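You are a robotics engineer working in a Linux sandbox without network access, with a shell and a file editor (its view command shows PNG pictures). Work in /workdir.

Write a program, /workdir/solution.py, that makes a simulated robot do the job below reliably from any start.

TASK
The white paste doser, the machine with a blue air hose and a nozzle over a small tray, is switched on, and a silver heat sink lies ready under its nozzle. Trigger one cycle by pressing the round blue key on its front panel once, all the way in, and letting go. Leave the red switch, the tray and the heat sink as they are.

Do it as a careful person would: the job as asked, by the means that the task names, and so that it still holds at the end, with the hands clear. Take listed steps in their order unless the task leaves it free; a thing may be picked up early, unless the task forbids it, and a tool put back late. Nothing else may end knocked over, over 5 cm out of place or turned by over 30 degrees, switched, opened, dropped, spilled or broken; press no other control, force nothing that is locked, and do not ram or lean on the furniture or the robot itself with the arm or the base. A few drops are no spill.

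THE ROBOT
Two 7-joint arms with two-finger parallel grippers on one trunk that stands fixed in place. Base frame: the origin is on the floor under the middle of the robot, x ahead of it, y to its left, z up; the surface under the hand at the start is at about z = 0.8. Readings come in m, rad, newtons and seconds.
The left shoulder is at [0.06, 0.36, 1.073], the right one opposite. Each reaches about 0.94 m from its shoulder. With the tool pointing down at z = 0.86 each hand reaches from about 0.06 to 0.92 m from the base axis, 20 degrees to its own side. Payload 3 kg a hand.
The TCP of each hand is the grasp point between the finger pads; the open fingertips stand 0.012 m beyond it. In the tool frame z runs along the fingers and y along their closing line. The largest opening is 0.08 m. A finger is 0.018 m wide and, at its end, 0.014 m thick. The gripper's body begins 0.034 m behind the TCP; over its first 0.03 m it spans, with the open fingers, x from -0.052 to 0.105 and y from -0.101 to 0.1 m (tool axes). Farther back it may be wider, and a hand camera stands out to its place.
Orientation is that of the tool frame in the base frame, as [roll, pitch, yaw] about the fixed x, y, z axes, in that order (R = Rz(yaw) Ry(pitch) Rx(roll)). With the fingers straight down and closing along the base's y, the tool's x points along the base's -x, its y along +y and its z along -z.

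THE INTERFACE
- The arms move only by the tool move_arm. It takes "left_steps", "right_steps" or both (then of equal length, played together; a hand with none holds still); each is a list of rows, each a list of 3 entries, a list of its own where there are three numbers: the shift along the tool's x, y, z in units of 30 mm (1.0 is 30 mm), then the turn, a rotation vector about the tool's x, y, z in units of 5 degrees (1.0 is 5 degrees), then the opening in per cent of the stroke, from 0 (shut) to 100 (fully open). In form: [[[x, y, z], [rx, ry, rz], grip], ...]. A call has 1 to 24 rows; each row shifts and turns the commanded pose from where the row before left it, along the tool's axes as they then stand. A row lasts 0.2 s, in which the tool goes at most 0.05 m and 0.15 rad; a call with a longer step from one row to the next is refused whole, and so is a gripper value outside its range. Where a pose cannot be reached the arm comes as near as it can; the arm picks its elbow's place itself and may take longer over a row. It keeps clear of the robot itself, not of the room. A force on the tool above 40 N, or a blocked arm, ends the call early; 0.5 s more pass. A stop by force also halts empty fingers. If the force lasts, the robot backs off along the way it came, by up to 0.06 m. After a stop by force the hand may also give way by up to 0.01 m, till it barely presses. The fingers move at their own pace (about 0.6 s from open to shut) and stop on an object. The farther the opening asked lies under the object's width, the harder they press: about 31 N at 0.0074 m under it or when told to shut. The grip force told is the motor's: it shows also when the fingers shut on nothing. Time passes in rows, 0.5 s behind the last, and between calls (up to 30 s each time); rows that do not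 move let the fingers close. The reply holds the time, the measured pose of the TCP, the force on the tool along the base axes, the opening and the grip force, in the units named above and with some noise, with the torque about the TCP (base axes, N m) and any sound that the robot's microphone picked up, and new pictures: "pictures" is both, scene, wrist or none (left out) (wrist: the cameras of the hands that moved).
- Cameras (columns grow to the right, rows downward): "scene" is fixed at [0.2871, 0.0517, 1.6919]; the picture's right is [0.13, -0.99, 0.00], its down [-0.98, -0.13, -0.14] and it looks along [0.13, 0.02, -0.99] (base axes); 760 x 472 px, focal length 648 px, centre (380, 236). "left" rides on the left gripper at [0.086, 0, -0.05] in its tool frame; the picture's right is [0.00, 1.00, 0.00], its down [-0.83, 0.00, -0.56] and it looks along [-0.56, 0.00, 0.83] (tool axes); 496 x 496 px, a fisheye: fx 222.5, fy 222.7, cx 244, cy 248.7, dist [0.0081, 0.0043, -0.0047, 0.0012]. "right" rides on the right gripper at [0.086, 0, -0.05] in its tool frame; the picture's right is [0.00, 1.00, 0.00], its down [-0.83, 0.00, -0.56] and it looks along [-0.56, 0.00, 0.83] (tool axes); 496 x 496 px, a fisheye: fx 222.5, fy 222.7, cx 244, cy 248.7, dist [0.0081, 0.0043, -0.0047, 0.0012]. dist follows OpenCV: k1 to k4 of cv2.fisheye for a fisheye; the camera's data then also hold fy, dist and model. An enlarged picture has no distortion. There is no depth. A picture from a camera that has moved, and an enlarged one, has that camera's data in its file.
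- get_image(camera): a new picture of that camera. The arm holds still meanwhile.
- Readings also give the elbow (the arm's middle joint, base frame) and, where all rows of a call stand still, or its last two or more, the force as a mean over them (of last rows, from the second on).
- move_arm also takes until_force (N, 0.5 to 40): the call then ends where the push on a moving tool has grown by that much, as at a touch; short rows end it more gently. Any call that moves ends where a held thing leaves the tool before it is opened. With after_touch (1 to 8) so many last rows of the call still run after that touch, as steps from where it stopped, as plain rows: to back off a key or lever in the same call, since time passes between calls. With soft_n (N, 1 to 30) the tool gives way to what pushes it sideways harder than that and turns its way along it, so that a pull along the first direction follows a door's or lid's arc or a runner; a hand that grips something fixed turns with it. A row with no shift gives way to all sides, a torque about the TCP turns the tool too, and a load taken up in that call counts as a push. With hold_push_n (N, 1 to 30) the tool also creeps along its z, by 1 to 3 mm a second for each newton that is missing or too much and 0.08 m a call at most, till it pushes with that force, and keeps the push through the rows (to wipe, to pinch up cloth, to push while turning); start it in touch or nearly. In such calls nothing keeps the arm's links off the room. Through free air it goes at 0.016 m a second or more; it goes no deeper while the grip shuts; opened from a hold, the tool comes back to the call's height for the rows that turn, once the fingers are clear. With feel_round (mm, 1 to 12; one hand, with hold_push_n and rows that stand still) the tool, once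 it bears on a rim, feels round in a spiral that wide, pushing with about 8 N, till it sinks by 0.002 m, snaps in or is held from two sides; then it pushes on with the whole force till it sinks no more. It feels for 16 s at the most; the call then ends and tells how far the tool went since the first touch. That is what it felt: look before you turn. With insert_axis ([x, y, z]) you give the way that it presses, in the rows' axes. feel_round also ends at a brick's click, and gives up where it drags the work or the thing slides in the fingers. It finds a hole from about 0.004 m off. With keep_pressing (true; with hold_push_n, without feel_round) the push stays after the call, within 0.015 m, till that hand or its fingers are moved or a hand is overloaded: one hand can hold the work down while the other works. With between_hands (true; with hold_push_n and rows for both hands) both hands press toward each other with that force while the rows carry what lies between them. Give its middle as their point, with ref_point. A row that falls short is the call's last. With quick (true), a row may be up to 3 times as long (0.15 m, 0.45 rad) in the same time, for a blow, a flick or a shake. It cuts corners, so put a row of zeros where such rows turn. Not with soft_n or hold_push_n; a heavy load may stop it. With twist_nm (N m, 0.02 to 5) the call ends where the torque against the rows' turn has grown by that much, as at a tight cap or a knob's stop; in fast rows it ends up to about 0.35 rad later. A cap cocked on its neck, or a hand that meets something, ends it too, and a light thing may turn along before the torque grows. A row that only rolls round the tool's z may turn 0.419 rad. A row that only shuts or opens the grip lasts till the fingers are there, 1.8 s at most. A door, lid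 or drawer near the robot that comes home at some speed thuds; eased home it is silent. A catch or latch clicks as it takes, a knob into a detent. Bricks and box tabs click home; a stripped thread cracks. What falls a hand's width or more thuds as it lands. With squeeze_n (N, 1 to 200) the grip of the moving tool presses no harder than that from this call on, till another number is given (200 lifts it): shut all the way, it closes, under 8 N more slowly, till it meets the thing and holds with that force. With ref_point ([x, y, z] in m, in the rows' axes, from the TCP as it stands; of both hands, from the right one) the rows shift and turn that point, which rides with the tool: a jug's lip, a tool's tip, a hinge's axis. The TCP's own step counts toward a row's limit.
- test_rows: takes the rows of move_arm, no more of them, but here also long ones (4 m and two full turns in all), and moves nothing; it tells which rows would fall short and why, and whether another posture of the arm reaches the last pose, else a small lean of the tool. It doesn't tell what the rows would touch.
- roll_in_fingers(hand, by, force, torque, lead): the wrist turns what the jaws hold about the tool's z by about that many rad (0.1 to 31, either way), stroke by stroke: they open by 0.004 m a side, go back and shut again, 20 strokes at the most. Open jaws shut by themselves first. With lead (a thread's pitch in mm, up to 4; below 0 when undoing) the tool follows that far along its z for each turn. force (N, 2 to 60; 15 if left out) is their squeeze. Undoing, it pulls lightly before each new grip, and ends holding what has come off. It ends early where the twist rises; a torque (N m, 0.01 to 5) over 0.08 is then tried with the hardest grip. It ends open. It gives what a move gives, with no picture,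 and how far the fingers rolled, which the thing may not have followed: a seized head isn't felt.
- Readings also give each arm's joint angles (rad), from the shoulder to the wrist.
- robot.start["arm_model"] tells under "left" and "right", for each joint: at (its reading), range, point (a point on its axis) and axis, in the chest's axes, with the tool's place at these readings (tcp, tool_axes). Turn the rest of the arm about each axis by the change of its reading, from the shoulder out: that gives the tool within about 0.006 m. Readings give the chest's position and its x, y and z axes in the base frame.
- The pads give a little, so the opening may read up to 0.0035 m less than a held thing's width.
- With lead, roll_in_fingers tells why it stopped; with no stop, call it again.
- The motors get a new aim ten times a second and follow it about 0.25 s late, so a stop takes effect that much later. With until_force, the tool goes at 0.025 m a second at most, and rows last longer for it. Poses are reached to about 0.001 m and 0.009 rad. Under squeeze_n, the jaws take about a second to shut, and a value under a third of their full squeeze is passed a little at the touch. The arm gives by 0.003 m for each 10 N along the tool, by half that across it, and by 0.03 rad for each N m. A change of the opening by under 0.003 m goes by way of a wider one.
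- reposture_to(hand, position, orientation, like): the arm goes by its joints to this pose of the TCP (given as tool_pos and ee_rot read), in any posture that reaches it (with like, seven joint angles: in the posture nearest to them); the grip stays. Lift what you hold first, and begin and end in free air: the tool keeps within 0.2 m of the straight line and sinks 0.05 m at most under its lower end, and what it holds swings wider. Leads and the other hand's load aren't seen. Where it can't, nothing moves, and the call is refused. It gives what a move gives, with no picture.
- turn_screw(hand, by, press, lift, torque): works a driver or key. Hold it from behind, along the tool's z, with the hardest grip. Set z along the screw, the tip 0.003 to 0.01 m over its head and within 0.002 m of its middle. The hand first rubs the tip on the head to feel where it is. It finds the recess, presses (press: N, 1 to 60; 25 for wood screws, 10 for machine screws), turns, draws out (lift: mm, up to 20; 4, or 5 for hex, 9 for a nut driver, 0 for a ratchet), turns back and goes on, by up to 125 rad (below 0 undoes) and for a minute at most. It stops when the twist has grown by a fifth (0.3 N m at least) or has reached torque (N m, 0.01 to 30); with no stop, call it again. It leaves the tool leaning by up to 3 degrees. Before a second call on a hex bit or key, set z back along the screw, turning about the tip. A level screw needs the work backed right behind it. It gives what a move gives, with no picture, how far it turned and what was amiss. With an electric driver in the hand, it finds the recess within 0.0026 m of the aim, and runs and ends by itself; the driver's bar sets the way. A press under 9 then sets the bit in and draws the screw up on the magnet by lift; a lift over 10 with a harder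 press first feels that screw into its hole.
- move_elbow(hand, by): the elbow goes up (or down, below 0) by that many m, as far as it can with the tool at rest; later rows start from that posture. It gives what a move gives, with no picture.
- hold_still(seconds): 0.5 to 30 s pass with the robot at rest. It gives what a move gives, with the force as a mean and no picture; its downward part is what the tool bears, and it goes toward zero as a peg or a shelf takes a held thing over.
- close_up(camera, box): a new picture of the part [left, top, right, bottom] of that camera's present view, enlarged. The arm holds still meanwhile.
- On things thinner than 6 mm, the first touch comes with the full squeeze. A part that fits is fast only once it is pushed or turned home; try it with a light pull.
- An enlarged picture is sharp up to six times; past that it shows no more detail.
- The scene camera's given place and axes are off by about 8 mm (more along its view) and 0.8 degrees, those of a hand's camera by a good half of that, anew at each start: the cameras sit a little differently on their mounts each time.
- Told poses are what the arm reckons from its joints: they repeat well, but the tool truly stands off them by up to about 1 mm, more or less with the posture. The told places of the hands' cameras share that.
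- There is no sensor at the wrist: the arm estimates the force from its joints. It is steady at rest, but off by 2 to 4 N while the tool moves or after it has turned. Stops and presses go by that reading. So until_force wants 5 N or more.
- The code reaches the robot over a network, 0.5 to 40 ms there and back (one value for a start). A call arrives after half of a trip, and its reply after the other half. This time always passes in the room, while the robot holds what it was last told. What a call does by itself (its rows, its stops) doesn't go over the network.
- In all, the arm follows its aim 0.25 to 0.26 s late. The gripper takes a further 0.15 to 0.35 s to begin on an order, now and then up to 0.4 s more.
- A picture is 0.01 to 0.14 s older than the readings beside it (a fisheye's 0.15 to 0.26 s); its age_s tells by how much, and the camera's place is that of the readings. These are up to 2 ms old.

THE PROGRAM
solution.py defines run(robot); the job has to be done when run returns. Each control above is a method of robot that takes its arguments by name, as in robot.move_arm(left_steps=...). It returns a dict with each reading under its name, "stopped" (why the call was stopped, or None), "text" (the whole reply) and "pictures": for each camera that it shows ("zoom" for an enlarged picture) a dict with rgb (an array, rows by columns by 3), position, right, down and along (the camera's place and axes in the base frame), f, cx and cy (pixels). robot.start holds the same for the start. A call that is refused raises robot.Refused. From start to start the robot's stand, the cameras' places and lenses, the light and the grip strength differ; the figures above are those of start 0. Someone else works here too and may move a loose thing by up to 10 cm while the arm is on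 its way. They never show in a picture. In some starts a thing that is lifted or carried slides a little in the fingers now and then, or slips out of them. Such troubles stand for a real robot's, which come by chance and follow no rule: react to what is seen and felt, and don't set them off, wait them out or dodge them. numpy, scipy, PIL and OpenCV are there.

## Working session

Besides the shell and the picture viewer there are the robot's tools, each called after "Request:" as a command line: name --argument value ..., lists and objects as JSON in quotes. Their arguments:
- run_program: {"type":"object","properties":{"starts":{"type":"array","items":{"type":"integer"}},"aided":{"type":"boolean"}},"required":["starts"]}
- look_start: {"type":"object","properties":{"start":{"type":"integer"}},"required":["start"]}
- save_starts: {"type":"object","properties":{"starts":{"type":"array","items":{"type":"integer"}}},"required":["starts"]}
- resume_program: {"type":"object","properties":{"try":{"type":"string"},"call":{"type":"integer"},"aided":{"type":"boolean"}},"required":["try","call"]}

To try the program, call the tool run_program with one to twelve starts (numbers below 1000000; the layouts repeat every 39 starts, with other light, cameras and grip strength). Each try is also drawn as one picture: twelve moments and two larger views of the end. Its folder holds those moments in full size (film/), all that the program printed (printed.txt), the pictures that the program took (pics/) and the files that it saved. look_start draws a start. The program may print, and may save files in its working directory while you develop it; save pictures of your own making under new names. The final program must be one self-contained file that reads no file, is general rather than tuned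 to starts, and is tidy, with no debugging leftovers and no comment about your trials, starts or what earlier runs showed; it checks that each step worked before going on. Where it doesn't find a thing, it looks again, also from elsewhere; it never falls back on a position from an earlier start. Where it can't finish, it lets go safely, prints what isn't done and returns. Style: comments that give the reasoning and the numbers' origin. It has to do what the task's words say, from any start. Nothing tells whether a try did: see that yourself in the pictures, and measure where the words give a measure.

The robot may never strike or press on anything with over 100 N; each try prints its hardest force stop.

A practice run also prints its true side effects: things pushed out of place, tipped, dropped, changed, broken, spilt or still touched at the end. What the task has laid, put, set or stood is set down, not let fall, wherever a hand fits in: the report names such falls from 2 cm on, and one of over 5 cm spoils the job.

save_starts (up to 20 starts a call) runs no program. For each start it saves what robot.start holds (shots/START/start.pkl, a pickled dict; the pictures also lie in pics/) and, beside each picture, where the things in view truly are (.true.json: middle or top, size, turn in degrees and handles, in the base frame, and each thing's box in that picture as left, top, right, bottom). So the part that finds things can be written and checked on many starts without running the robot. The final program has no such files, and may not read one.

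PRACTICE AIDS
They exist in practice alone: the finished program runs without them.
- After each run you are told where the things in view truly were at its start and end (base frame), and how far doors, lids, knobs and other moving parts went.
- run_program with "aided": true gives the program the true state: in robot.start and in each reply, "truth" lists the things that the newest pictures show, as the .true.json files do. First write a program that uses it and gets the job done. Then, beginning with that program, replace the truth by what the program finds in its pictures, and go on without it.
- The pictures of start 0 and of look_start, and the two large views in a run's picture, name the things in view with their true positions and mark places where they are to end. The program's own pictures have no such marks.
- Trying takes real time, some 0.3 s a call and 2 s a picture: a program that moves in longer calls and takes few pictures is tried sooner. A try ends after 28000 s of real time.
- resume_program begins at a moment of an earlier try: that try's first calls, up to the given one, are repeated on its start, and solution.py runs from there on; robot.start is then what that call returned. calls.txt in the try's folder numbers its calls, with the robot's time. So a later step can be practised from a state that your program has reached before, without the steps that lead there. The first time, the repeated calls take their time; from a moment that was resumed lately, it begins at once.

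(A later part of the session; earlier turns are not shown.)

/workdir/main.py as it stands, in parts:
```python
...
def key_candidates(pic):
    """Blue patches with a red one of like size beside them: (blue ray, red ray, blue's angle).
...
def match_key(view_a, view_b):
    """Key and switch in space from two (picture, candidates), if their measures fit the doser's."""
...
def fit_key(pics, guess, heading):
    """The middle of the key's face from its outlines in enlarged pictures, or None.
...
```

Request:
run_program --starts '[741015,780014,819038,858017,897003,936000,975022,19537,58511,97504,136530,175528]'

```text
start 741015: the program ran to its end; ended at 40 s after 40 calls; force stops 0; side effects: none; picture: runs/023_start741015/film.png
truly, at the start (base frame, m): paste doser dose key middle [0.584, 0.085, 0.848], slid to -0.0 (shut 0.0, open 0.005); transistor module middle [0.41, -0.16, 0.813], turned -87.0 degrees; bobbin middle [0.42, -0.28, 0.817], turned -84.0 degrees; paste doser power switch middle [0.583, 0.037, 0.85], turned to 7.0 degrees (shut -7.0, open 7.0); press-fit header middle [0.428, 0.419, 0.825], slid to 0.0 (shut 0.0, open 0.005); coil winder spindle middle [0.67, -0.36, 0.939], turned to -0.0 degrees (shut 0.0, open 360.0); paste doser slide tray middle [0.676, 0.14, 0.897], slid to 0.0 (shut 0.0, open 0.16); copper wire spool middle [0.768, -0.294, 0.957], turned -90.0 degrees; coil winder spool turntable middle [0.768, -0.294, 0.936], turned to 0.0 degrees (shut 0.0, open 360.0); heat sink middle [0.71, 0.14, 0.915], turned 90.0 degrees; header card middle [0.41, 0.46, 0.814], turned -93.0 degrees; coil winder zero key middle [0.584, -0.42, 0.86], slid to -0.0 (shut 0.0, open 0.005); coil winder crank middle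 [0.69, -0.508, 0.949], turned to -0.0 degrees (shut 0.0, open 360.0); wiping cloth middle [0.423, -0.502, 0.801], its own corners [[0.327, -0.417, 0.803], [0.337, -0.594, 0.801], [0.514, -0.585, 0.801], [0.504, -0.408, 0.801]], 100% lying open
truly, at the end (base frame, m): paste doser dose key middle [0.584, 0.085, 0.848], slid to -0.0 (shut 0.0, open 0.005); paste doser power switch middle [0.583, 0.037, 0.85], turned to 7.0 degrees (shut -7.0, open 7.0); paste doser slide tray middle [0.676, 0.14, 0.897], slid to 0.0 (shut 0.0, open 0.16); transistor module middle [0.41, -0.16, 0.813], turned -87.0 degrees; heat sink middle [0.71, 0.14, 0.915], turned 90.0 degrees; coil winder zero key middle [0.584, -0.42, 0.86], slid to -0.0 (shut 0.0, open 0.005); bobbin middle [0.42, -0.28, 0.817], turned -84.0 degrees; coil winder spindle middle [0.67, -0.36, 0.939], turned to -0.0 degrees (shut 0.0, open 360.0); wiping cloth middle [0.423, -0.502, 0.801], its own corners [[0.327, -0.417, 0.803], [0.337, -0.594, 0.801], [0.514, -0.585, 0.801], [0.504, -0.408, 0.801]], 100% lying open; coil winder crank middle [0.69, -0.508, 0.949], turned to -0.0 degrees (shut 0.0, open 360.0); press-fit header middle [0.428, 0.419, 0.825], slid to 0.0 (shut 0.0, open 0.005); copper wire spool middle [0.768, -0.294, 0.957], turned -90.0 degrees; coil winder spool turntable middle [0.768, -0.294, 0.936], turned to 0.0 degrees (shut 0.0, open 360.0); header card middle [0.41, 0.46, 0.814], turned -93.0 degrees
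truly, parts that move: paste doser dose key slides from 0 (shut) to 5 (open) mm: -0 at the start, -0 to 5 on the way, -0 at the end; paste doser power switch turns from -7 (shut) to 7 (open) degrees: 7 at the start, 7 to 7 on the way, 7 at the end; press-fit header slides from 0 (shut) to 5 (open) mm: 0 at the start, 0 to 0 on the way, 0 at the end; coil winder spindle turns from 0 (shut) to 360 (open) degrees: -0 at the start, -0 to -0 on the way, -0 at the end; paste doser slide tray slides from 0 (shut) to 160 (open) mm: 0 at the start, 0 to 0 on the way, 0 at the end; coil winder spool turntable turns from 0 (shut) to 360 (open) degrees: 0 at the start, 0 to 0 on the way, 0 at the end; coil winder zero key slides from 0 (shut) to 5 (open) mm: -0 at the start, -0 to -0 on the way, -0 at the end; coil winder crank turns from 0 (shut) to 360 (open) degrees: -0 at the start, -0 to -0 on the way, -0 at the end
Done: the blue key was pressed once, to its stop, and let go.

start 780014: the program ran to its end; ended at 41 s after 40 calls; force stops 0; side effects: none; picture: runs/023_start780014/film.png
truly, at the start (base frame, m): paste doser dose key middle [0.834, -0.015, 0.848], slid to -0.0 (shut 0.0, open 0.005); press-fit header middle [0.678, 0.319, 0.825], slid to 0.0 (shut 0.0, open 0.005); header card middle [0.66, 0.36, 0.814], turned -93.0 degrees; transistor module middle [0.66, -0.26, 0.813], turned -87.0 degrees; bobbin middle [0.67, -0.38, 0.817], turned -84.0 degrees; paste doser slide tray middle [0.926, 0.04, 0.897], slid to 0.0 (shut 0.0, open 0.16); paste doser power switch middle [0.833, -0.063, 0.85], turned to 7.0 degrees (shut -7.0, open 7.0)
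truly, at the end (base frame, m): paste doser dose key middle [0.834, -0.015, 0.848], slid to -0.0 (shut 0.0, open 0.005); paste doser power switch middle [0.833, -0.063, 0.85], turned to 7.0 degrees (shut -7.0, open 7.0); paste doser slide tray middle [0.926, 0.04, 0.897], slid to 0.0 (shut 0.0, open 0.16); transistor module middle [0.66, -0.26, 0.813], turned -87.0 degrees; heat sink middle [0.96, 0.04, 0.915], turned 90.0 degrees; bobbin middle [0.67, -0.38, 0.817], turned -84.0 degrees; press-fit header middle [0.678, 0.319, 0.825], slid to 0.0 (shut 0.0, open 0.005); header card middle [0.66, 0.36, 0.814], turned -93.0 degrees
truly, parts that move: paste doser dose key slides from 0 (shut) to 5 (open) mm: -0 at the start, -0 to 5 on the way, -0 at the end; press-fit header slides from 0 (shut) to 5 (open) mm: 0 at the start, 0 to 0 on the way, 0 at the end; paste doser slide tray slides from 0 (shut) to 160 (open) mm: 0 at the start, 0 to 0 on the way, 0 at the end; paste doser power switch turns from -7 (shut) to 7 (open) degrees: 7 at the start, 7 to 7 on the way, 7 at the end; coil winder spindle turns from 0 (shut) to 360 (open) degrees: -0 at the start, -0 to -0 on the way, -0 at the end; coil winder spool turntable turns from 0 (shut) to 360 (open) degrees: 0 at the start, 0 to 0 on the way, 0 at the end; coil winder zero key slides from 0 (shut) to 5 (open) mm: -0 at the start, -0 to -0 on the way, -0 at the end
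Done: the blue key was pressed once, to its stop, and let go.

start 819038: the program ran to its end; ended at 40 s after 40 calls; force stops 0; side effects: none; picture: runs/023_start819038/film.png
truly, at the start (base frame, m): paste doser dose key middle [0.834, -0.015, 0.848], slid to -0.0 (shut 0.0, open 0.005); transistor module middle [0.66, -0.26, 0.813], turned -87.0 degrees; press-fit header middle [0.678, 0.319, 0.825], slid to 0.0 (shut 0.0, open 0.005); header card middle [0.66, 0.36, 0.814], turned -93.0 degrees; bobbin middle [0.67, -0.38, 0.817], turned -84.0 degrees; paste doser power switch middle [0.833, -0.063, 0.85], turned to 7.0 degrees (shut -7.0, open 7.0)
truly, at the end (base frame, m): paste doser dose key middle [0.834, -0.015, 0.848], slid to -0.0 (shut 0.0, open 0.005); paste doser power switch middle [0.833, -0.063, 0.85], turned to 7.0 degrees (shut -7.0, open 7.0); paste doser slide tray middle [0.926, 0.04, 0.897], slid to 0.0 (shut 0.0, open 0.16); transistor module middle [0.66, -0.26, 0.813], turned -87.0 degrees; heat sink middle [0.96, 0.04, 0.915], turned 90.0 degrees; bobbin middle [0.67, -0.38, 0.817], turned -84.0 degrees; press-fit header middle [0.678, 0.319, 0.825], slid to 0.0 (shut 0.0, open 0.005); header card middle [0.66, 0.36, 0.814], turned -93.0 degrees
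truly, parts that move: paste doser dose key slides from 0 (shut) to 5 (open) mm: -0 at the start, -0 to 5 on the way, -0 at the end; press-fit header slides from 0 (shut) to 5 (open) mm: 0 at the start, 0 to 0 on the way, 0 at the end; paste doser power switch turns from -7 (shut) to 7 (open) degrees: 7 at the start, 7 to 7 on the way, 7 at the end; paste doser slide tray slides from 0 (shut) to 160 (open) mm: 0 at the start, 0 to 0 on the way, 0 at the end; coil winder spindle turns from 0 (shut) to 360 (open) degrees: -0 at the start, -0 to -0 on the way, -0 at the end; coil winder spool turntable turns from 0 (shut) to 360 (open) degrees: 0 at the start, 0 to 0 on the way, 0 at the end; coil winder zero key slides from 0 (shut) to 5 (open) mm: -0 at the start, -0 to -0 on the way, -0 at the end
Done: the blue key was pressed once, to its stop, and let go.

start 858017: the program ran to its end; ended at 38 s after 40 calls; force stops 0; side effects: none; picture: runs/023_start858017/film.png
truly, at the start (base frame, m): paste doser dose key middle [0.534, -0.015, 0.848], slid to -0.0 (shut 0.0, open 0.005); heat sink middle [0.66, 0.04, 0.915], turned 90.0 degrees; paste doser slide tray middle [0.626, 0.04, 0.897], slid to 0.0 (shut 0.0, open 0.16); paste doser power switch middle [0.533, -0.063, 0.85], turned to 7.0 degrees (shut -7.0, open 7.0); transistor module middle [0.36, -0.26, 0.813], turned -87.0 degrees; copper wire spool middle [0.718, -0.394, 0.957], turned -90.0 degrees; coil winder spool turntable middle [0.718, -0.394, 0.936], turned to 0.0 degrees (shut 0.0, open 360.0); coil winder spindle middle [0.62, -0.46, 0.939], turned to -0.0 degrees (shut 0.0, open 360.0); bobbin middle [0.37, -0.38, 0.817], turned -84.0 degrees; press-fit header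 middle [0.378, 0.319, 0.825], slid to 0.0 (shut 0.0, open 0.005); header card middle [0.36, 0.36, 0.814], turned -93.0 degrees; coil winder zero key middle [0.534, -0.52, 0.86], slid to -0.0 (shut 0.0, open 0.005)
truly, at the end (base frame, m): paste doser dose key middle [0.534, -0.015, 0.848], slid to -0.0 (shut 0.0, open 0.005); paste doser power switch middle [0.533, -0.063, 0.85], turned to 7.0 degrees (shut -7.0, open 7.0); paste doser slide tray middle [0.626, 0.04, 0.897], slid to 0.0 (shut 0.0, open 0.16); transistor module middle [0.36, -0.26, 0.813], turned -87.0 degrees; coil winder spindle middle [0.62, -0.46, 0.939], turned to -0.0 degrees (shut 0.0, open 360.0); heat sink middle [0.66, 0.04, 0.915], turned 90.0 degrees; bobbin middle [0.37, -0.38, 0.817], turned -84.0 degrees; coil winder zero key middle [0.534, -0.52, 0.86], slid to -0.0 (shut 0.0, open 0.005); copper wire spool middle [0.718, -0.394, 0.957], turned -90.0 degrees; coil winder crank middle [0.64, -0.608, 0.949], turned to -0.0 degrees (shut 0.0, open 360.0); coil winder spool turntable middle [0.718, -0.394, 0.936], turned to 0.0 degrees (shut 0.0, open 360.0); wiping cloth middle [0.373, -0.602, 0.801], its own corners [[0.277, -0.517, 0.803], [0.287, -0.694, 0.801], [0.464, -0.685, 0.801], [0.454, -0.508, 0.801]], 100% lying open; press-fit header middle [0.378, 0.319, 0.825], slid to 0.0 (shut 0.0, open 0.005); header card middle [0.36, 0.36, 0.814], turned -93.0 degrees
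truly, parts that move: paste doser dose key slides from 0 (shut) to 5 (open) mm: -0 at the start, -0 to 5 on the way, -0 at the end; paste doser slide tray slides from 0 (shut) to 160 (open) mm: 0 at the start, 0 to 0 on the way, 0 at the end; paste doser power switch turns from -7 (shut) to 7 (open) degrees: 7 at the start, 7 to 7 on the way, 7 at the end; coil winder spool turntable turns from 0 (shut) to 360 (open) degrees: 0 at the start, 0 to 0 on the way, 0 at the end; coil winder spindle turns from 0 (shut) to 360 (open) degrees: -0 at the start, -0 to -0 on the way, -0 at the end; press-fit header slides from 0 (shut) to 5 (open) mm: 0 at the start, 0 to 0 on the way, 0 at the end; coil winder zero key slides from 0 (shut) to 5 (open) mm: -0 at the start, -0 to -0 on the way, -0 at the end; coil winder crank turns from 0 (shut) to 360 (open) degrees: -0 at the start, -0 to -0 on the way, -0 at the end
Done: the blue key was pressed once, to its stop, and let go.

start 897003: the program ran to its end; ended at 40 s after 40 calls; force stops 0; side effects: none; picture: runs/023_start897003/film.png
truly, at the start (base frame, m): paste doser dose key middle [0.584, 0.085, 0.848], slid to -0.0 (shut 0.0, open 0.005); paste doser power switch middle [0.583, 0.037, 0.85], turned to 7.0 degrees (shut -7.0, open 7.0); press-fit header middle [0.428, 0.419, 0.825], slid to 0.0 (shut 0.0, open 0.005); transistor module middle [0.41, -0.16, 0.813], turned -87.0 degrees; paste doser slide tray middle [0.676, 0.14, 0.897], slid to 0.0 (shut 0.0, open 0.16); copper wire spool middle [0.768, -0.294, 0.957], turned -90.0 degrees; coil winder spindle middle [0.67, -0.36, 0.939], turned to -0.0 degrees (shut 0.0, open 360.0); coil winder spool turntable middle [0.768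, -0.294, 0.936], turned to 0.0 degrees (shut 0.0, open 360.0); heat sink middle [0.71, 0.14, 0.915], turned 90.0 degrees; header card middle [0.41, 0.46, 0.814], turned -93.0 degrees; bobbin middle [0.42, -0.28, 0.817], turned -84.0 degrees; coil winder zero key middle [0.584, -0.42, 0.86], slid to -0.0 (shut 0.0, open 0.005); coil winder crank middle [0.69, -0.508, 0.949], turned to -0.0 degrees (shut 0.0, open 360.0)
truly, at the end (base frame, m): paste doser dose key middle [0.584, 0.085, 0.848], slid to -0.0 (shut 0.0, open 0.005); paste doser power switch middle [0.583, 0.037, 0.85], turned to 7.0 degrees (shut -7.0, open 7.0); paste doser slide tray middle [0.676, 0.14, 0.897], slid to 0.0 (shut 0.0, open 0.16); transistor module middle [0.41, -0.16, 0.813], turned -87.0 degrees; heat sink middle [0.71, 0.14, 0.915], turned 90.0 degrees; coil winder zero key middle [0.584, -0.42, 0.86], slid to -0.0 (shut 0.0, open 0.005); bobbin middle [0.42, -0.28, 0.817], turned -84.0 degrees; coil winder spindle middle [0.67, -0.36, 0.939], turned to -0.0 degrees (shut 0.0, open 360.0); wiping cloth middle [0.423, -0.502, 0.801], its own corners [[0.327, -0.417, 0.803], [0.337, -0.594, 0.801], [0.514, -0.585, 0.801], [0.504, -0.408, 0.801]], 100% lying open; coil winder crank middle [0.69, -0.508, 0.949], turned to -0.0 degrees (shut 0.0, open 360.0); press-fit header middle [0.428, 0.419, 0.825], slid to 0.0 (shut 0.0, open 0.005); copper wire spool middle [0.768, -0.294, 0.957], turned -90.0 degrees; coil winder spool turntable middle [0.768, -0.294, 0.936], turned to 0.0 degrees (shut 0.0, open 360.0); header card middle [0.41, 0.46, 0.814], turned -93.0 degrees
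truly, parts that move: paste doser dose key slides from 0 (shut) to 5 (open) mm: -0 at the start, -0 to 5 on the way, -0 at the end; paste doser power switch turns from -7 (shut) to 7 (open) degrees: 7 at the start, 7 to 7 on the way, 7 at the end; press-fit header slides from 0 (shut) to 5 (open) mm: 0 at the start, 0 to 0 on the way, 0 at the end; paste doser slide tray slides from 0 (shut) to 160 (open) mm: 0 at the start, 0 to 0 on the way, 0 at the end; coil winder spindle turns from 0 (shut) to 360 (open) degrees: -0 at the start, -0 to -0 on the way, -0 at the end; coil winder spool turntable turns from 0 (shut) to 360 (open) degrees: 0 at the start, 0 to 0 on the way, 0 at the end; coil winder zero key slides from 0 (shut) to 5 (open) mm: -0 at the start, -0 to -0 on the way, -0 at the end; coil winder crank turns from 0 (shut) to 360 (open) degrees: -0 at the start, -0 to -0 on the way, -0 at the end
Done: the blue key was pressed once, to its stop, and let go.

start 936000: the program ran to its end; ended at 41 s after 40 calls; force stops 0; side effects: none; picture: runs/023_start936000/film.png
truly, at the start (base frame, m): paste doser dose key middle [0.584, 0.085, 0.848], slid to -0.0 (shut 0.0, open 0.005); press-fit header middle [0.428, 0.419, 0.825], slid to 0.0 (shut 0.0, open 0.005); header card middle [0.41, 0.46, 0.814], turned -93.0 degrees; transistor module middle [0.41, -0.16, 0.813], turned -87.0 degrees; paste doser slide tray middle [0.676, 0.14, 0.897], slid to 0.0 (shut 0.0, open 0.16); heat sink middle [0.71, 0.14, 0.915], turned 90.0 degrees; paste doser power switch middle [0.583, 0.037, 0.85], turned to 7.0 degrees (shut -7.0, open 7.0); bobbin middle [0.42, -0.28, 0.817], turned -84.0 degrees; arbor press ram middle [0.68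, 0.72, 1.007], slid to -0.0 (shut 0.0, open 0.055); arbor press slide tray middle [0.652, 0.72, 0.877], slid to 0.0 (shut 0.0, open 0.17); coil winder spindle middle [0.67, -0.36, 0.939], turned to -0.0 degrees (shut 0.0, open 360.0); copper wire spool middle [0.768, -0.294, 0.957], turned -90.0 degrees
truly, at the end (base frame, m): paste doser dose key middle [0.584, 0.085, 0.848], slid to -0.0 (shut 0.0, open 0.005); paste doser power switch middle [0.583, 0.037, 0.85], turned to 7.0 degrees (shut -7.0, open 7.0); paste doser slide tray middle [0.676, 0.14, 0.897], slid to 0.0 (shut 0.0, open 0.16); transistor module middle [0.41, -0.16, 0.813], turned -87.0 degrees; heat sink middle [0.71, 0.14, 0.915], turned 90.0 degrees; coil winder zero key middle [0.584, -0.42, 0.86], slid to -0.0 (shut 0.0, open 0.005); bobbin middle [0.42, -0.28, 0.817], turned -84.0 degrees; coil winder spindle middle [0.67, -0.36, 0.939], turned to -0.0 degrees (shut 0.0, open 360.0); wiping cloth middle [0.423, -0.502, 0.801], its own corners [[0.327, -0.417, 0.803], [0.337, -0.594, 0.801], [0.514, -0.585, 0.801], [0.504, -0.408, 0.801]], 100% lying open; coil winder crank middle [0.69, -0.508, 0.949], turned to -0.0 degrees (shut 0.0, open 360.0); press-fit header middle [0.428, 0.419, 0.825], slid to 0.0 (shut 0.0, open 0.005); copper wire spool middle [0.768, -0.294, 0.957], turned -90.0 degrees; coil winder spool turntable middle [0.768, -0.294, 0.936], turned to 0.0 degrees (shut 0.0, open 360.0); header card middle [0.41, 0.46, 0.814], turned -93.0 degrees
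truly, parts that move: paste doser dose key slides from 0 (shut) to 5 (open) mm: -0 at the start, -0 to 5 on the way, -0 at the end; press-fit header slides from 0 (shut) to 5 (open) mm: 0 at the start, 0 to 0 on the way, 0 at the end; paste doser slide tray slides from 0 (shut) to 160 (open) mm: 0 at the start, 0 to 0 on the way, 0 at the end; paste doser power switch turns from -7 (shut) to 7 (open) degrees: 7 at the start, 7 to 7 on the way, 7 at the end; arbor press ram slides from 0 (shut) to 55 (open) mm: -0 at the start, -0 to -0 on the way, -0 at the end; arbor press slide tray slides from 0 (shut) to 170 (open) mm: 0 at the start, 0 to 0 on the way, 0 at the end; coil winder spindle turns from 0 (shut) to 360 (open) degrees: -0 at the start, -0 to -0 on the way, -0 at the end; coil winder zero key slides from 0 (shut) to 5 (open) mm: -0 at the start, -0 to -0 on the way, -0 at the end
Done: the blue key was pressed once, to its stop, and let go.

start 975022: the program ran to its end; ended at 40 s after 40 calls; force stops 0; side effects: none; picture: runs/023_start975022/film.png
truly, at the start (base frame, m): paste doser dose key middle [0.584, 0.035, 0.848], slid to -0.0 (shut 0.0, open 0.005); coil winder spindle middle [0.67, -0.41, 0.939], turned to -0.0 degrees (shut 0.0, open 360.0); copper wire spool middle [0.768, -0.344, 0.957], turned -90.0 degrees; press-fit header middle [0.428, 0.369, 0.825], slid to 0.0 (shut 0.0, open 0.005); coil winder spool turntable middle [0.768, -0.344, 0.936], turned to 0.0 degrees (shut 0.0, open 360.0); header card middle [0.41, 0.41, 0.814], turned -93.0 degrees; paste doser power switch middle [0.583, -0.013, 0.85], turned to 7.0 degrees (shut -7.0, open 7.0); transistor module middle [0.41, -0.21, 0.813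], turned -87.0 degrees; bobbin middle [0.42, -0.33, 0.817], turned -84.0 degrees; coil winder zero key middle [0.584, -0.47, 0.86], slid to -0.0 (shut 0.0, open 0.005); paste doser slide tray middle [0.676, 0.09, 0.897], slid to 0.0 (shut 0.0, open 0.16); heat sink middle [0.71, 0.09, 0.915], turned 90.0 degrees; coil winder crank middle [0.69, -0.557, 0.949], turned to -0.0 degrees (shut 0.0, open 360.0)
truly, at the end (base frame, m): paste doser dose key middle [0.584, 0.035, 0.848], slid to -0.0 (shut 0.0, open 0.005); paste doser power switch middle [0.583, -0.013, 0.85], turned to 7.0 degrees (shut -7.0, open 7.0); paste doser slide tray middle [0.676, 0.09, 0.897], slid to 0.0 (shut 0.0, open 0.16); transistor module middle [0.41, -0.21, 0.813], turned -87.0 degrees; heat sink middle [0.71, 0.09, 0.915], turned 90.0 degrees; bobbin middle [0.42, -0.33, 0.817], turned -84.0 degrees; coil winder spindle middle [0.67, -0.41, 0.939], turned to -0.0 degrees (shut 0.0, open 360.0); coil winder zero key middle [0.584, -0.47, 0.86], slid to -0.0 (shut 0.0, open 0.005); wiping cloth middle [0.423, -0.552, 0.801], its own corners [[0.327, -0.467, 0.803], [0.337, -0.643, 0.801], [0.514, -0.634, 0.801], [0.504, -0.458, 0.801]], 100% lying open; coil winder crank middle [0.69, -0.557, 0.949], turned to -0.0 degrees (shut 0.0, open 360.0); press-fit header middle [0.428, 0.369, 0.825], slid to 0.0 (shut 0.0, open 0.005); copper wire spool middle [0.768, -0.344, 0.957], turned -90.0 degrees; coil winder spool turntable middle [0.768, -0.344, 0.936], turned to 0.0 degrees (shut 0.0, open 360.0); header card middle [0.41, 0.41, 0.814], turned -93.0 degrees
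truly, parts that move: paste doser dose key slides from 0 (shut) to 5 (open) mm: -0 at the start, -0 to 5 on the way, -0 at the end; coil winder spindle turns from 0 (shut) to 360 (open) degrees: -0 at the start, -0 to -0 on the way, -0 at the end; press-fit header slides from 0 (shut) to 5 (open) mm: 0 at the start, 0 to 0 on the way, 0 at the end; coil winder spool turntable turns from 0 (shut) to 360 (open) degrees: 0 at the start, 0 to 0 on the way, 0 at the end; paste doser power switch turns from -7 (shut) to 7 (open) degrees: 7 at the start, 7 to 7 on the way, 7 at the end; coil winder zero key slides from 0 (shut) to 5 (open) mm: -0 at the start, -0 to -0 on the way, -0 at the end; paste doser slide tray slides from 0 (shut) to 160 (open) mm: 0 at the start, 0 to 0 on the way, 0 at the end; coil winder crank turns from 0 (shut) to 360 (open) degrees: -0 at the start, -0 to -0 on the way, -0 at the end
Done: the blue key was pressed once, to its stop, and let go.

start 19537: the program ran to its end; ended at 39 s after 40 calls; force stops 0; side effects: none; picture: runs/023_start19537/film.png
truly, at the start (base frame, m): paste doser dose key middle [0.834, -0.015, 0.848], slid to -0.0 (shut 0.0, open 0.005); transistor module middle [0.66, -0.26, 0.813], turned -87.0 degrees; bobbin middle [0.67, -0.38, 0.817], turned -84.0 degrees; press-fit header middle [0.678, 0.319, 0.825], slid to 0.0 (shut 0.0, open 0.005); header card middle [0.66, 0.36, 0.814], turned -93.0 degrees; paste doser power switch middle [0.833, -0.063, 0.85], turned to 7.0 degrees (shut -7.0, open 7.0); coil winder zero key middle [0.834, -0.52, 0.86], slid to -0.0 (shut 0.0, open 0.005); coil winder spindle middle [0.92, -0.46, 0.939], turned to -0.0 degrees (shut 0.0, open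 360.0); wiping cloth middle [0.673, -0.602, 0.801], its own corners [[0.577, -0.517, 0.803], [0.587, -0.693, 0.801], [0.764, -0.684, 0.801], [0.754, -0.508, 0.801]], 100% lying open; paste doser slide tray middle [0.926, 0.04, 0.897], slid to 0.0 (shut 0.0, open 0.16)
truly, at the end (base frame, m): paste doser dose key middle [0.834, -0.015, 0.848], slid to -0.0 (shut 0.0, open 0.005); paste doser power switch middle [0.833, -0.063, 0.85], turned to 7.0 degrees (shut -7.0, open 7.0); paste doser slide tray middle [0.926, 0.04, 0.897], slid to 0.0 (shut 0.0, open 0.16); transistor module middle [0.66, -0.26, 0.813], turned -87.0 degrees; heat sink middle [0.96, 0.04, 0.915], turned 90.0 degrees; bobbin middle [0.67, -0.38, 0.817], turned -84.0 degrees; press-fit header middle [0.678, 0.319, 0.825], slid to 0.0 (shut 0.0, open 0.005); header card middle [0.66, 0.36, 0.814], turned -93.0 degrees
truly, parts that move: paste doser dose key slides from 0 (shut) to 5 (open) mm: -0 at the start, -0 to 5 on the way, -0 at the end; press-fit header slides from 0 (shut) to 5 (open) mm: 0 at the start, 0 to 0 on the way, 0 at the end; paste doser power switch turns from -7 (shut) to 7 (open) degrees: 7 at the start, 7 to 7 on the way, 7 at the end; coil winder zero key slides from 0 (shut) to 5 (open) mm: -0 at the start, -0 to -0 on the way, -0 at the end; coil winder spindle turns from 0 (shut) to 360 (open) degrees: -0 at the start, -0 to -0 on the way, -0 at the end; paste doser slide tray slides from 0 (shut) to 160 (open) mm: 0 at the start, 0 to 0 on the way, 0 at the end; coil winder spool turntable turns from 0 (shut) to 360 (open) degrees: 0 at the start, 0 to 0 on the way, 0 at the end
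Done: the blue key was pressed once, to its stop, and let go.

start 58511: the program ran to its end; ended at 39 s after 40 calls; force stops 0; side effects: none; picture: runs/023_start58511/film.png
truly, at the start (base frame, m): paste doser dose key middle [0.584, 0.035, 0.848], slid to -0.0 (shut 0.0, open 0.005); paste doser power switch middle [0.583, -0.013, 0.85], turned to 7.0 degrees (shut -7.0, open 7.0); paste doser slide tray middle [0.676, 0.09, 0.897], slid to 0.0 (shut 0.0, open 0.16); heat sink middle [0.71, 0.09, 0.915], turned 90.0 degrees; transistor module middle [0.41, -0.21, 0.813], turned -87.0 degrees; press-fit header middle [0.428, 0.369, 0.825], slid to 0.0 (shut 0.0, open 0.005); copper wire spool middle [0.768, -0.344, 0.957], turned -90.0 degrees; coil winder spindle middle [0.67, -0.41, 0.939], turned to -0.0 degrees (shut 0.0, open 360.0); coil winder spool turntable middle [0.768, -0.344, 0.936], turned to 0.0 degrees (shut 0.0, open 360.0); header card middle [0.41, 0.41, 0.814], turned -93.0 degrees; bobbin middle [0.42, -0.33, 0.817], turned -84.0 degrees; coil winder zero key middle [0.584, -0.47, 0.86], slid to -0.0 (shut 0.0, open 0.005); arbor press ram middle [0.68, 0.67, 1.007], slid to -0.0 (shut 0.0, open 0.055); arbor press slide tray middle [0.651, 0.67, 0.877], slid to 0.0 (shut 0.0, open 0.17); coil winder crank middle [0.69, -0.557, 0.949], turned to -0.0 degrees (shut 0.0, open 360.0)
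truly, at the end (base frame, m): paste doser dose key middle [0.584, 0.035, 0.848], slid to -0.0 (shut 0.0, open 0.005); paste doser power switch middle [0.583, -0.013, 0.85], turned to 7.0 degrees (shut -7.0, open 7.0); paste doser slide tray middle [0.676, 0.09, 0.897], slid to 0.0 (shut 0.0, open 0.16); transistor module middle [0.41, -0.21, 0.813], turned -87.0 degrees; heat sink middle [0.71, 0.09, 0.915], turned 90.0 degrees; bobbin middle [0.42, -0.33, 0.817], turned -84.0 degrees; coil winder spindle middle [0.67, -0.41, 0.939], turned to -0.0 degrees (shut 0.0, open 360.0); coil winder zero key middle [0.584, -0.47, 0.86], slid to -0.0 (shut 0.0, open 0.005); wiping cloth middle [0.423, -0.552, 0.801], its own corners [[0.327, -0.467, 0.803], [0.337, -0.643, 0.801], [0.514, -0.634, 0.801], [0.504, -0.458, 0.801]], 100% lying open; coil winder crank middle [0.69, -0.557, 0.949], turned to -0.0 degrees (shut 0.0, open 360.0); press-fit header middle [0.428, 0.369, 0.825], slid to 0.0 (shut 0.0, open 0.005); copper wire spool middle [0.768, -0.344, 0.957], turned -90.0 degrees; coil winder spool turntable middle [0.768, -0.344, 0.936], turned to 0.0 degrees (shut 0.0, open 360.0); header card middle [0.41, 0.41, 0.814], turned -93.0 degrees
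truly, parts that move: paste doser dose key slides from 0 (shut) to 5 (open) mm: -0 at the start, -0 to 5 on the way, -0 at the end; paste doser power switch turns from -7 (shut) to 7 (open) degrees: 7 at the start, 7 to 7 on the way, 7 at the end; paste doser slide tray slides from 0 (shut) to 160 (open) mm: 0 at the start, 0 to 0 on the way, 0 at the end; press-fit header slides from 0 (shut) to 5 (open) mm: 0 at the start, 0 to 0 on the way, 0 at the end; coil winder spindle turns from 0 (shut) to 360 (open) degrees: -0 at the start, -0 to -0 on the way, -0 at the end; coil winder spool turntable turns from 0 (shut) to 360 (open) degrees: 0 at the start, 0 to 0 on the way, 0 at the end; coil winder zero key slides from 0 (shut) to 5 (open) mm: -0 at the start, -0 to -0 on the way, -0 at the end; arbor press ram slides from 0 (shut) to 55 (open) mm: -0 at the start, -0 to -0 on the way, -0 at the end
Done: the blue key was pressed once, to its stop, and let go.

start 97504: the program ran to its end; ended at 38 s after 40 calls; force stops 0; side effects: none; picture: runs/023_start97504/film.png
truly, at the start (base frame, m): paste doser dose key middle [0.534, 0.035, 0.848], slid to -0.0 (shut 0.0, open 0.005); press-fit header middle [0.378, 0.369, 0.825], slid to 0.0 (shut 0.0, open 0.005); copper wire spool middle [0.718, -0.344, 0.957], turned -90.0 degrees; coil winder spool turntable middle [0.718, -0.344, 0.936], turned to 0.0 degrees (shut 0.0, open 360.0); coil winder spindle middle [0.62, -0.41, 0.939], turned to -0.0 degrees (shut 0.0, open 360.0); header card middle [0.36, 0.41, 0.814], turned -93.0 degrees; paste doser power switch middle [0.533, -0.013, 0.85], turned to 7.0 degrees (shut -7.0, open 7.0); paste doser slide tray middle [0.626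, 0.09, 0.897], slid to 0.0 (shut 0.0, open 0.16); heat sink middle [0.66, 0.09, 0.915], turned 90.0 degrees; transistor module middle [0.36, -0.21, 0.813], turned -87.0 degrees; bobbin middle [0.37, -0.33, 0.817], turned -84.0 degrees; coil winder zero key middle [0.534, -0.47, 0.86], slid to -0.0 (shut 0.0, open 0.005); coil winder crank middle [0.64, -0.557, 0.949], turned to -0.0 degrees (shut 0.0, open 360.0); arbor press ram middle [0.63, 0.67, 1.007], slid to -0.0 (shut 0.0, open 0.055)
truly, at the end (base frame, m): paste doser dose key middle [0.534, 0.035, 0.848], slid to -0.0 (shut 0.0, open 0.005); paste doser power switch middle [0.533, -0.013, 0.85], turned to 7.0 degrees (shut -7.0, open 7.0); paste doser slide tray middle [0.626, 0.09, 0.897], slid to 0.0 (shut 0.0, open 0.16); transistor module middle [0.36, -0.21, 0.813], turned -87.0 degrees; coil winder spindle middle [0.62, -0.41, 0.939], turned to -0.0 degrees (shut 0.0, open 360.0); heat sink middle [0.66, 0.09, 0.915], turned 90.0 degrees; coil winder zero key middle [0.534, -0.47, 0.86], slid to -0.0 (shut 0.0, open 0.005); bobbin middle [0.37, -0.33, 0.817], turned -84.0 degrees; coil winder crank middle [0.64, -0.557, 0.949], turned to -0.0 degrees (shut 0.0, open 360.0); wiping cloth middle [0.373, -0.552, 0.801], its own corners [[0.277, -0.467, 0.803], [0.287, -0.643, 0.801], [0.464, -0.635, 0.801], [0.454, -0.458, 0.801]], 100% lying open; copper wire spool middle [0.718, -0.344, 0.957], turned -90.0 degrees; coil winder spool turntable middle [0.718, -0.344, 0.936], turned to 0.0 degrees (shut 0.0, open 360.0); press-fit header middle [0.378, 0.369, 0.825], slid to 0.0 (shut 0.0, open 0.005); header card middle [0.36, 0.41, 0.814], turned -93.0 degrees
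truly, parts that move: paste doser dose key slides from 0 (shut) to 5 (open) mm: -0 at the start, -0 to 5 on the way, -0 at the end; press-fit header slides from 0 (shut) to 5 (open) mm: 0 at the start, 0 to 0 on the way, 0 at the end; coil winder spool turntable turns from 0 (shut) to 360 (open) degrees: 0 at the start, 0 to 0 on the way, 0 at the end; coil winder spindle turns from 0 (shut) to 360 (open) degrees: -0 at the start, -0 to -0 on the way, -0 at the end; paste doser power switch turns from -7 (shut) to 7 (open) degrees: 7 at the start, 7 to 7 on the way, 7 at the end; paste doser slide tray slides from 0 (shut) to 160 (open) mm: 0 at the start, 0 to 0 on the way, 0 at the end; coil winder zero key slides from 0 (shut) to 5 (open) mm: -0 at the start, -0 to -0 on the way, -0 at the end; coil winder crank turns from 0 (shut) to 360 (open) degrees: -0 at the start, -0 to -0 on the way, -0 at the end
Done: the blue key was pressed once, to its stop, and let go.

start 136530: the program ran to its end; ended at 38 s after 40 calls; force stops 0; side effects: none; picture: runs/023_start136530/film.png
truly, at the start (base frame, m): paste doser dose key middle [0.534, -0.015, 0.848], slid to -0.0 (shut 0.0, open 0.005); heat sink middle [0.66, 0.04, 0.915], turned 90.0 degrees; paste doser slide tray middle [0.626, 0.04, 0.897], slid to 0.0 (shut 0.0, open 0.16); paste doser power switch middle [0.533, -0.063, 0.85], turned to 7.0 degrees (shut -7.0, open 7.0); transistor module middle [0.36, -0.26, 0.813], turned -87.0 degrees; press-fit header middle [0.378, 0.319, 0.825], slid to 0.0 (shut 0.0, open 0.005); coil winder spindle middle [0.62, -0.46, 0.939], turned to -0.0 degrees (shut 0.0, open 360.0); coil winder spool turntable middle [0.718, -0.394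, 0.936], turned to 0.0 degrees (shut 0.0, open 360.0); header card middle [0.36, 0.36, 0.814], turned -93.0 degrees; bobbin middle [0.37, -0.38, 0.817], turned -84.0 degrees; arbor press ram middle [0.63, 0.62, 1.007], slid to -0.0 (shut 0.0, open 0.055); coil winder zero key middle [0.534, -0.52, 0.86], slid to -0.0 (shut 0.0, open 0.005); arbor press slide tray middle [0.602, 0.62, 0.877], slid to 0.0 (shut 0.0, open 0.17); coil winder crank middle [0.64, -0.608, 0.949], turned to -0.0 degrees (shut 0.0, open 360.0)
truly, at the end (base frame, m): paste doser dose key middle [0.534, -0.015, 0.848], slid to -0.0 (shut 0.0, open 0.005); paste doser power switch middle [0.533, -0.063, 0.85], turned to 7.0 degrees (shut -7.0, open 7.0); paste doser slide tray middle [0.626, 0.04, 0.897], slid to 0.0 (shut 0.0, open 0.16); transistor module middle [0.36, -0.26, 0.813], turned -87.0 degrees; coil winder spindle middle [0.62, -0.46, 0.939], turned to -0.0 degrees (shut 0.0, open 360.0); heat sink middle [0.66, 0.04, 0.915], turned 90.0 degrees; bobbin middle [0.37, -0.38, 0.817], turned -84.0 degrees; coil winder zero key middle [0.534, -0.52, 0.86], slid to -0.0 (shut 0.0, open 0.005); copper wire spool middle [0.718, -0.394, 0.957], turned -90.0 degrees; coil winder crank middle [0.64, -0.608, 0.949], turned to -0.0 degrees (shut 0.0, open 360.0); coil winder spool turntable middle [0.718, -0.394, 0.936], turned to 0.0 degrees (shut 0.0, open 360.0); wiping cloth middle [0.373, -0.602, 0.801], its own corners [[0.277, -0.517, 0.803], [0.287, -0.694, 0.801], [0.464, -0.685, 0.801], [0.454, -0.508, 0.801]], 100% lying open; press-fit header middle [0.378, 0.319, 0.825], slid to 0.0 (shut 0.0, open 0.005); header card middle [0.36, 0.36, 0.814], turned -93.0 degrees
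truly, parts that move: paste doser dose key slides from 0 (shut) to 5 (open) mm: -0 at the start, -0 to 5 on the way, -0 at the end; paste doser slide tray slides from 0 (shut) to 160 (open) mm: 0 at the start, 0 to 0 on the way, 0 at the end; paste doser power switch turns from -7 (shut) to 7 (open) degrees: 7 at the start, 7 to 7 on the way, 7 at the end; press-fit header slides from 0 (shut) to 5 (open) mm: 0 at the start, 0 to 0 on the way, 0 at the end; coil winder spindle turns from 0 (shut) to 360 (open) degrees: -0 at the start, -0 to -0 on the way, -0 at the end; coil winder spool turntable turns from 0 (shut) to 360 (open) degrees: 0 at the start, 0 to 0 on the way, 0 at the end; arbor press ram slides from 0 (shut) to 55 (open) mm: -0 at the start, -0 to -0 on the way, -0 at the end; coil winder zero key slides from 0 (shut) to 5 (open) mm: -0 at the start, -0 to -0 on the way, -0 at the end
Done: the blue key was pressed once, to its stop, and let go.

start 175528: the program ran to its end; ended at 41 s after 40 calls; force stops 0; side effects: none; picture: runs/023_start175528/film.png
truly, at the start (base frame, m): paste doser dose key middle [0.534, -0.015, 0.848], slid to -0.0 (shut 0.0, open 0.005); press-fit header middle [0.378, 0.319, 0.825], slid to 0.0 (shut 0.0, open 0.005); header card middle [0.36, 0.36, 0.814], turned -93.0 degrees; paste doser slide tray middle [0.626, 0.04, 0.897], slid to 0.0 (shut 0.0, open 0.16); paste doser power switch middle [0.533, -0.063, 0.85], turned to 7.0 degrees (shut -7.0, open 7.0); heat sink middle [0.66, 0.04, 0.915], turned 90.0 degrees; transistor module middle [0.36, -0.26, 0.813], turned -87.0 degrees; coil winder spindle middle [0.62, -0.46, 0.939], turned to -0.0 degrees (shut 0.0, open 360.0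); copper wire spool middle [0.718, -0.394, 0.957], turned -90.0 degrees; bobbin middle [0.37, -0.38, 0.817], turned -84.0 degrees; coil winder spool turntable middle [0.718, -0.394, 0.936], turned to 0.0 degrees (shut 0.0, open 360.0); coil winder zero key middle [0.534, -0.52, 0.86], slid to -0.0 (shut 0.0, open 0.005); arbor press ram middle [0.63, 0.62, 1.007], slid to -0.0 (shut 0.0, open 0.055); arbor press slide tray middle [0.601, 0.62, 0.877], slid to 0.0 (shut 0.0, open 0.17); coil winder crank middle [0.64, -0.607, 0.949], turned to -0.0 degrees (shut 0.0, open 360.0)
truly, at the end (base frame, m): paste doser dose key middle [0.534, -0.015, 0.848], slid to -0.0 (shut 0.0, open 0.005); paste doser power switch middle [0.533, -0.063, 0.85], turned to 7.0 degrees (shut -7.0, open 7.0); paste doser slide tray middle [0.626, 0.04, 0.897], slid to 0.0 (shut 0.0, open 0.16); transistor module middle [0.36, -0.26, 0.813], turned -87.0 degrees; coil winder spindle middle [0.62, -0.46, 0.939], turned to -0.0 degrees (shut 0.0, open 360.0); heat sink middle [0.66, 0.04, 0.915], turned 90.0 degrees; bobbin middle [0.37, -0.38, 0.817], turned -84.0 degrees; coil winder zero key middle [0.534, -0.52, 0.86], slid to -0.0 (shut 0.0, open 0.005); copper wire spool middle [0.718, -0.394, 0.957], turned -90.0 degrees; coil winder crank middle [0.64, -0.607, 0.949], turned to -0.0 degrees (shut 0.0, open 360.0); coil winder spool turntable middle [0.718, -0.394, 0.936], turned to 0.0 degrees (shut 0.0, open 360.0); wiping cloth middle [0.373, -0.602, 0.801], its own corners [[0.277, -0.517, 0.803], [0.287, -0.693, 0.801], [0.464, -0.685, 0.801], [0.454, -0.508, 0.801]], 100% lying open; press-fit header middle [0.378, 0.319, 0.825], slid to 0.0 (shut 0.0, open 0.005); header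 card middle [0.36, 0.36, 0.814], turned -93.0 degrees
truly, parts that move: paste doser dose key slides from 0 (shut) to 5 (open) mm: -0 at the start, -0 to 5 on the way, -0 at the end; press-fit header slides from 0 (shut) to 5 (open) mm: 0 at the start, 0 to 0 on the way, 0 at the end; paste doser slide tray slides from 0 (shut) to 160 (open) mm: 0 at the start, 0 to 0 on the way, 0 at the end; paste doser power switch turns from -7 (shut) to 7 (open) degrees: 7 at the start, 7 to 7 on the way, 7 at the end; coil winder spindle turns from 0 (shut) to 360 (open) degrees: -0 at the start, -0 to -0 on the way, -0 at the end; coil winder spool turntable turns from 0 (shut) to 360 (open) degrees: 0 at the start, 0 to 0 on the way, 0 at the end; coil winder zero key slides from 0 (shut) to 5 (open) mm: -0 at the start, -0 to -0 on the way, -0 at the end; arbor press ram slides from 0 (shut) to 55 (open) mm: -0 at the start, -0 to -0 on the way, -0 at the end
Done: the blue key was pressed once, to its stop, and let go.
```

```bash
cd /workdir && cmp main.py solution.py && echo same && python3 - <<'EOF'
import glob,cv2,numpy as np
T=[]
for d in sorted(glob.glob('runs/023_*')):
    f=sorted(glob.glob(d+'/pics/*left.png'))[-2:]
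    ims=[cv2.resize(cv2.imread(x)[40:350,30:450],(300,222),interpolation=cv2.INTER_AREA) for x in f]
    t=np.hstack(ims);cv2.putText(t,d[9:],(4,16),0,0.55,(0,255,255),2);T.append(t)
cv2.imwrite('final_b.png',np.vstack([np.hstack(T[i:i+3]) for i in range(0,12,3)]))
EOF
```

```text
same
```

View /workdir/final_b.png

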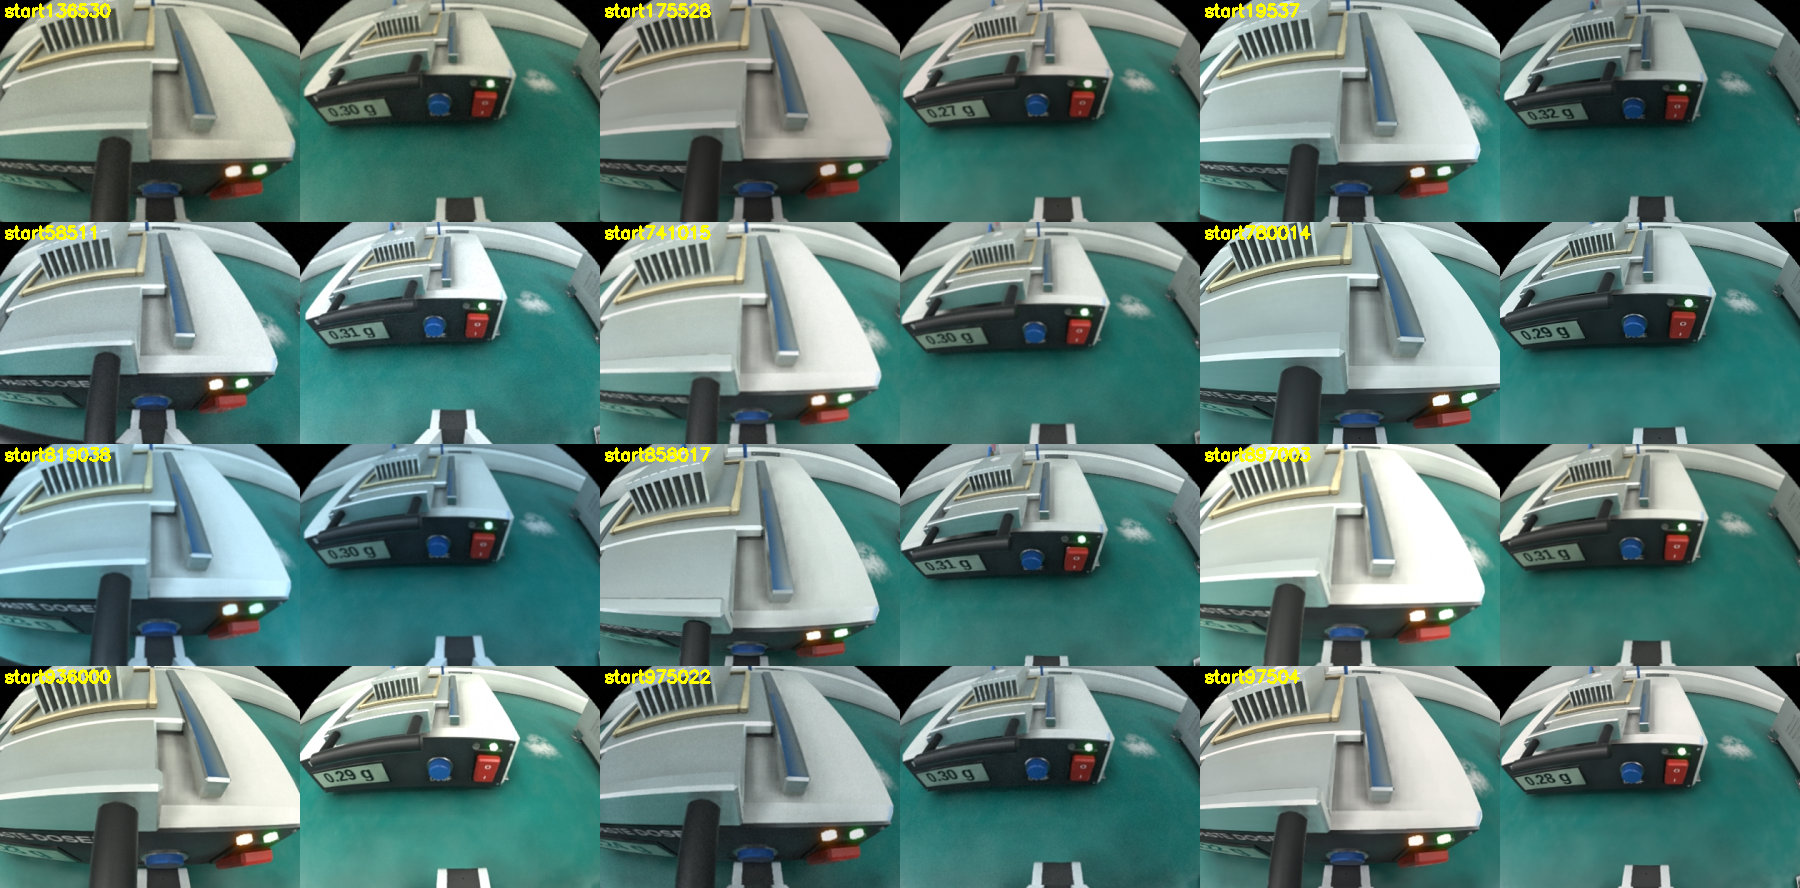

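```bash
cd /workdir && cat > cast.py <<'EOF'
import glob,json,cv2,numpy as np
from main import *
def load(f):
    p=json.load(open(f[:-3]+'json'));p={k:(np.array(v) if isinstance(v,list) else v) for k,v in p.items()};p['rgb']=cv2.imread(f)[...,::-1].copy();return p
def white(p):
    a=p['rgb'].reshape(-1,3).astype(float);m=a.min(1);lo,hi=np.percentile(m,[85,97]);w=a[(m>=lo)&(m<=hi)].mean(0);return w/w[1]
W=np.array([white(load(sorted(glob.glob(d+'/pics/*left.png'))[3])) for d in glob.glob('runs/01[456]_*')+glob.glob('runs/023_*')])
print('R/G',np.sort(W[:,0]).round(2)[[0,1,2,21,-3,-2,-1]],'B/G',np.sort(W[:,2]).round(2)[[0,1,2,21,-3,-2,-1]])
for s in (819038,136530,780014):
    d=f'runs/023_start{s}/pics/';L=[load(f) for f in sorted(glob.glob(d+'*left.png'))];Z=[load(f) for f in sorted(glob.glob(d+'*zoom.png'))][::2]
    w=white(L[3]);o=[]
    k0=match_key(*[(p,key_candidates(p)) for p in L[1:3]])[0];f0=fit_key(Z,k0,0.)
    for t in [(0.8,1.1),(0.7,1.2),(0.6,1.3),(0.9,1.25),(1.15,0.85),(1.3,0.72),(1.4,0.62),(0.85,0.8),(1.15,1.15)]:
        g=np.array([t[0],1,t[1]])/w;bad=lambda p:dict(p,rgb=np.clip(p['rgb']*g,0,255).astype('u1'))
        m=match_key(*[(bad(p),key_candidates(bad(p))) for p in L[1:3]]);f=fit_key([bad(z) for z in Z],k0,0.)
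        o.append(f"{t}:{'-' if m is None else round(1e3*np.linalg.norm(m[0]-k0))}/{'-' if f is None else round(1e3*np.linalg.norm(f-f0),1)}")
    print(s,w.round(2),' '.join(o))
EOF
python3 cast.py
```

```text
R/G [0.83 0.9  0.9  0.96 1.   1.   1.01] B/G [0.92 0.93 0.94 0.98 1.02 1.05 1.09]
819038 [0.83 1.   1.09] (0.8, 1.1):0/0.0 (0.7, 1.2):-/0.1 (0.6, 1.3):-/- (0.9, 1.25):-/- (1.15, 0.85):3/0.2 (1.3, 0.72):-/- (1.4, 0.62):-/- (0.85, 0.8):1/0.2 (1.15, 1.15):1/0.2
136530 [0.99 1.   0.92] (0.8, 1.1):0/0.2 (0.7, 1.2):1/0.4 (0.6, 1.3):-/- (0.9, 1.25):0/0.5 (1.15, 0.85):0/0.1 (1.3, 0.72):-/- (1.4, 0.62):-/- (0.85, 0.8):0/0.1 (1.15, 1.15):1/0.4
780014 [0.92 1.   1.01] (0.8, 1.1):1/0.1 (0.7, 1.2):1/0.3 (0.6, 1.3):-/- (0.9, 1.25):1/0.5 (1.15, 0.85):3/0.1 (1.3, 0.72):-/- (1.4, 0.62):-/- (0.85, 0.8):1/0.2 (1.15, 1.15):0/0.2
```

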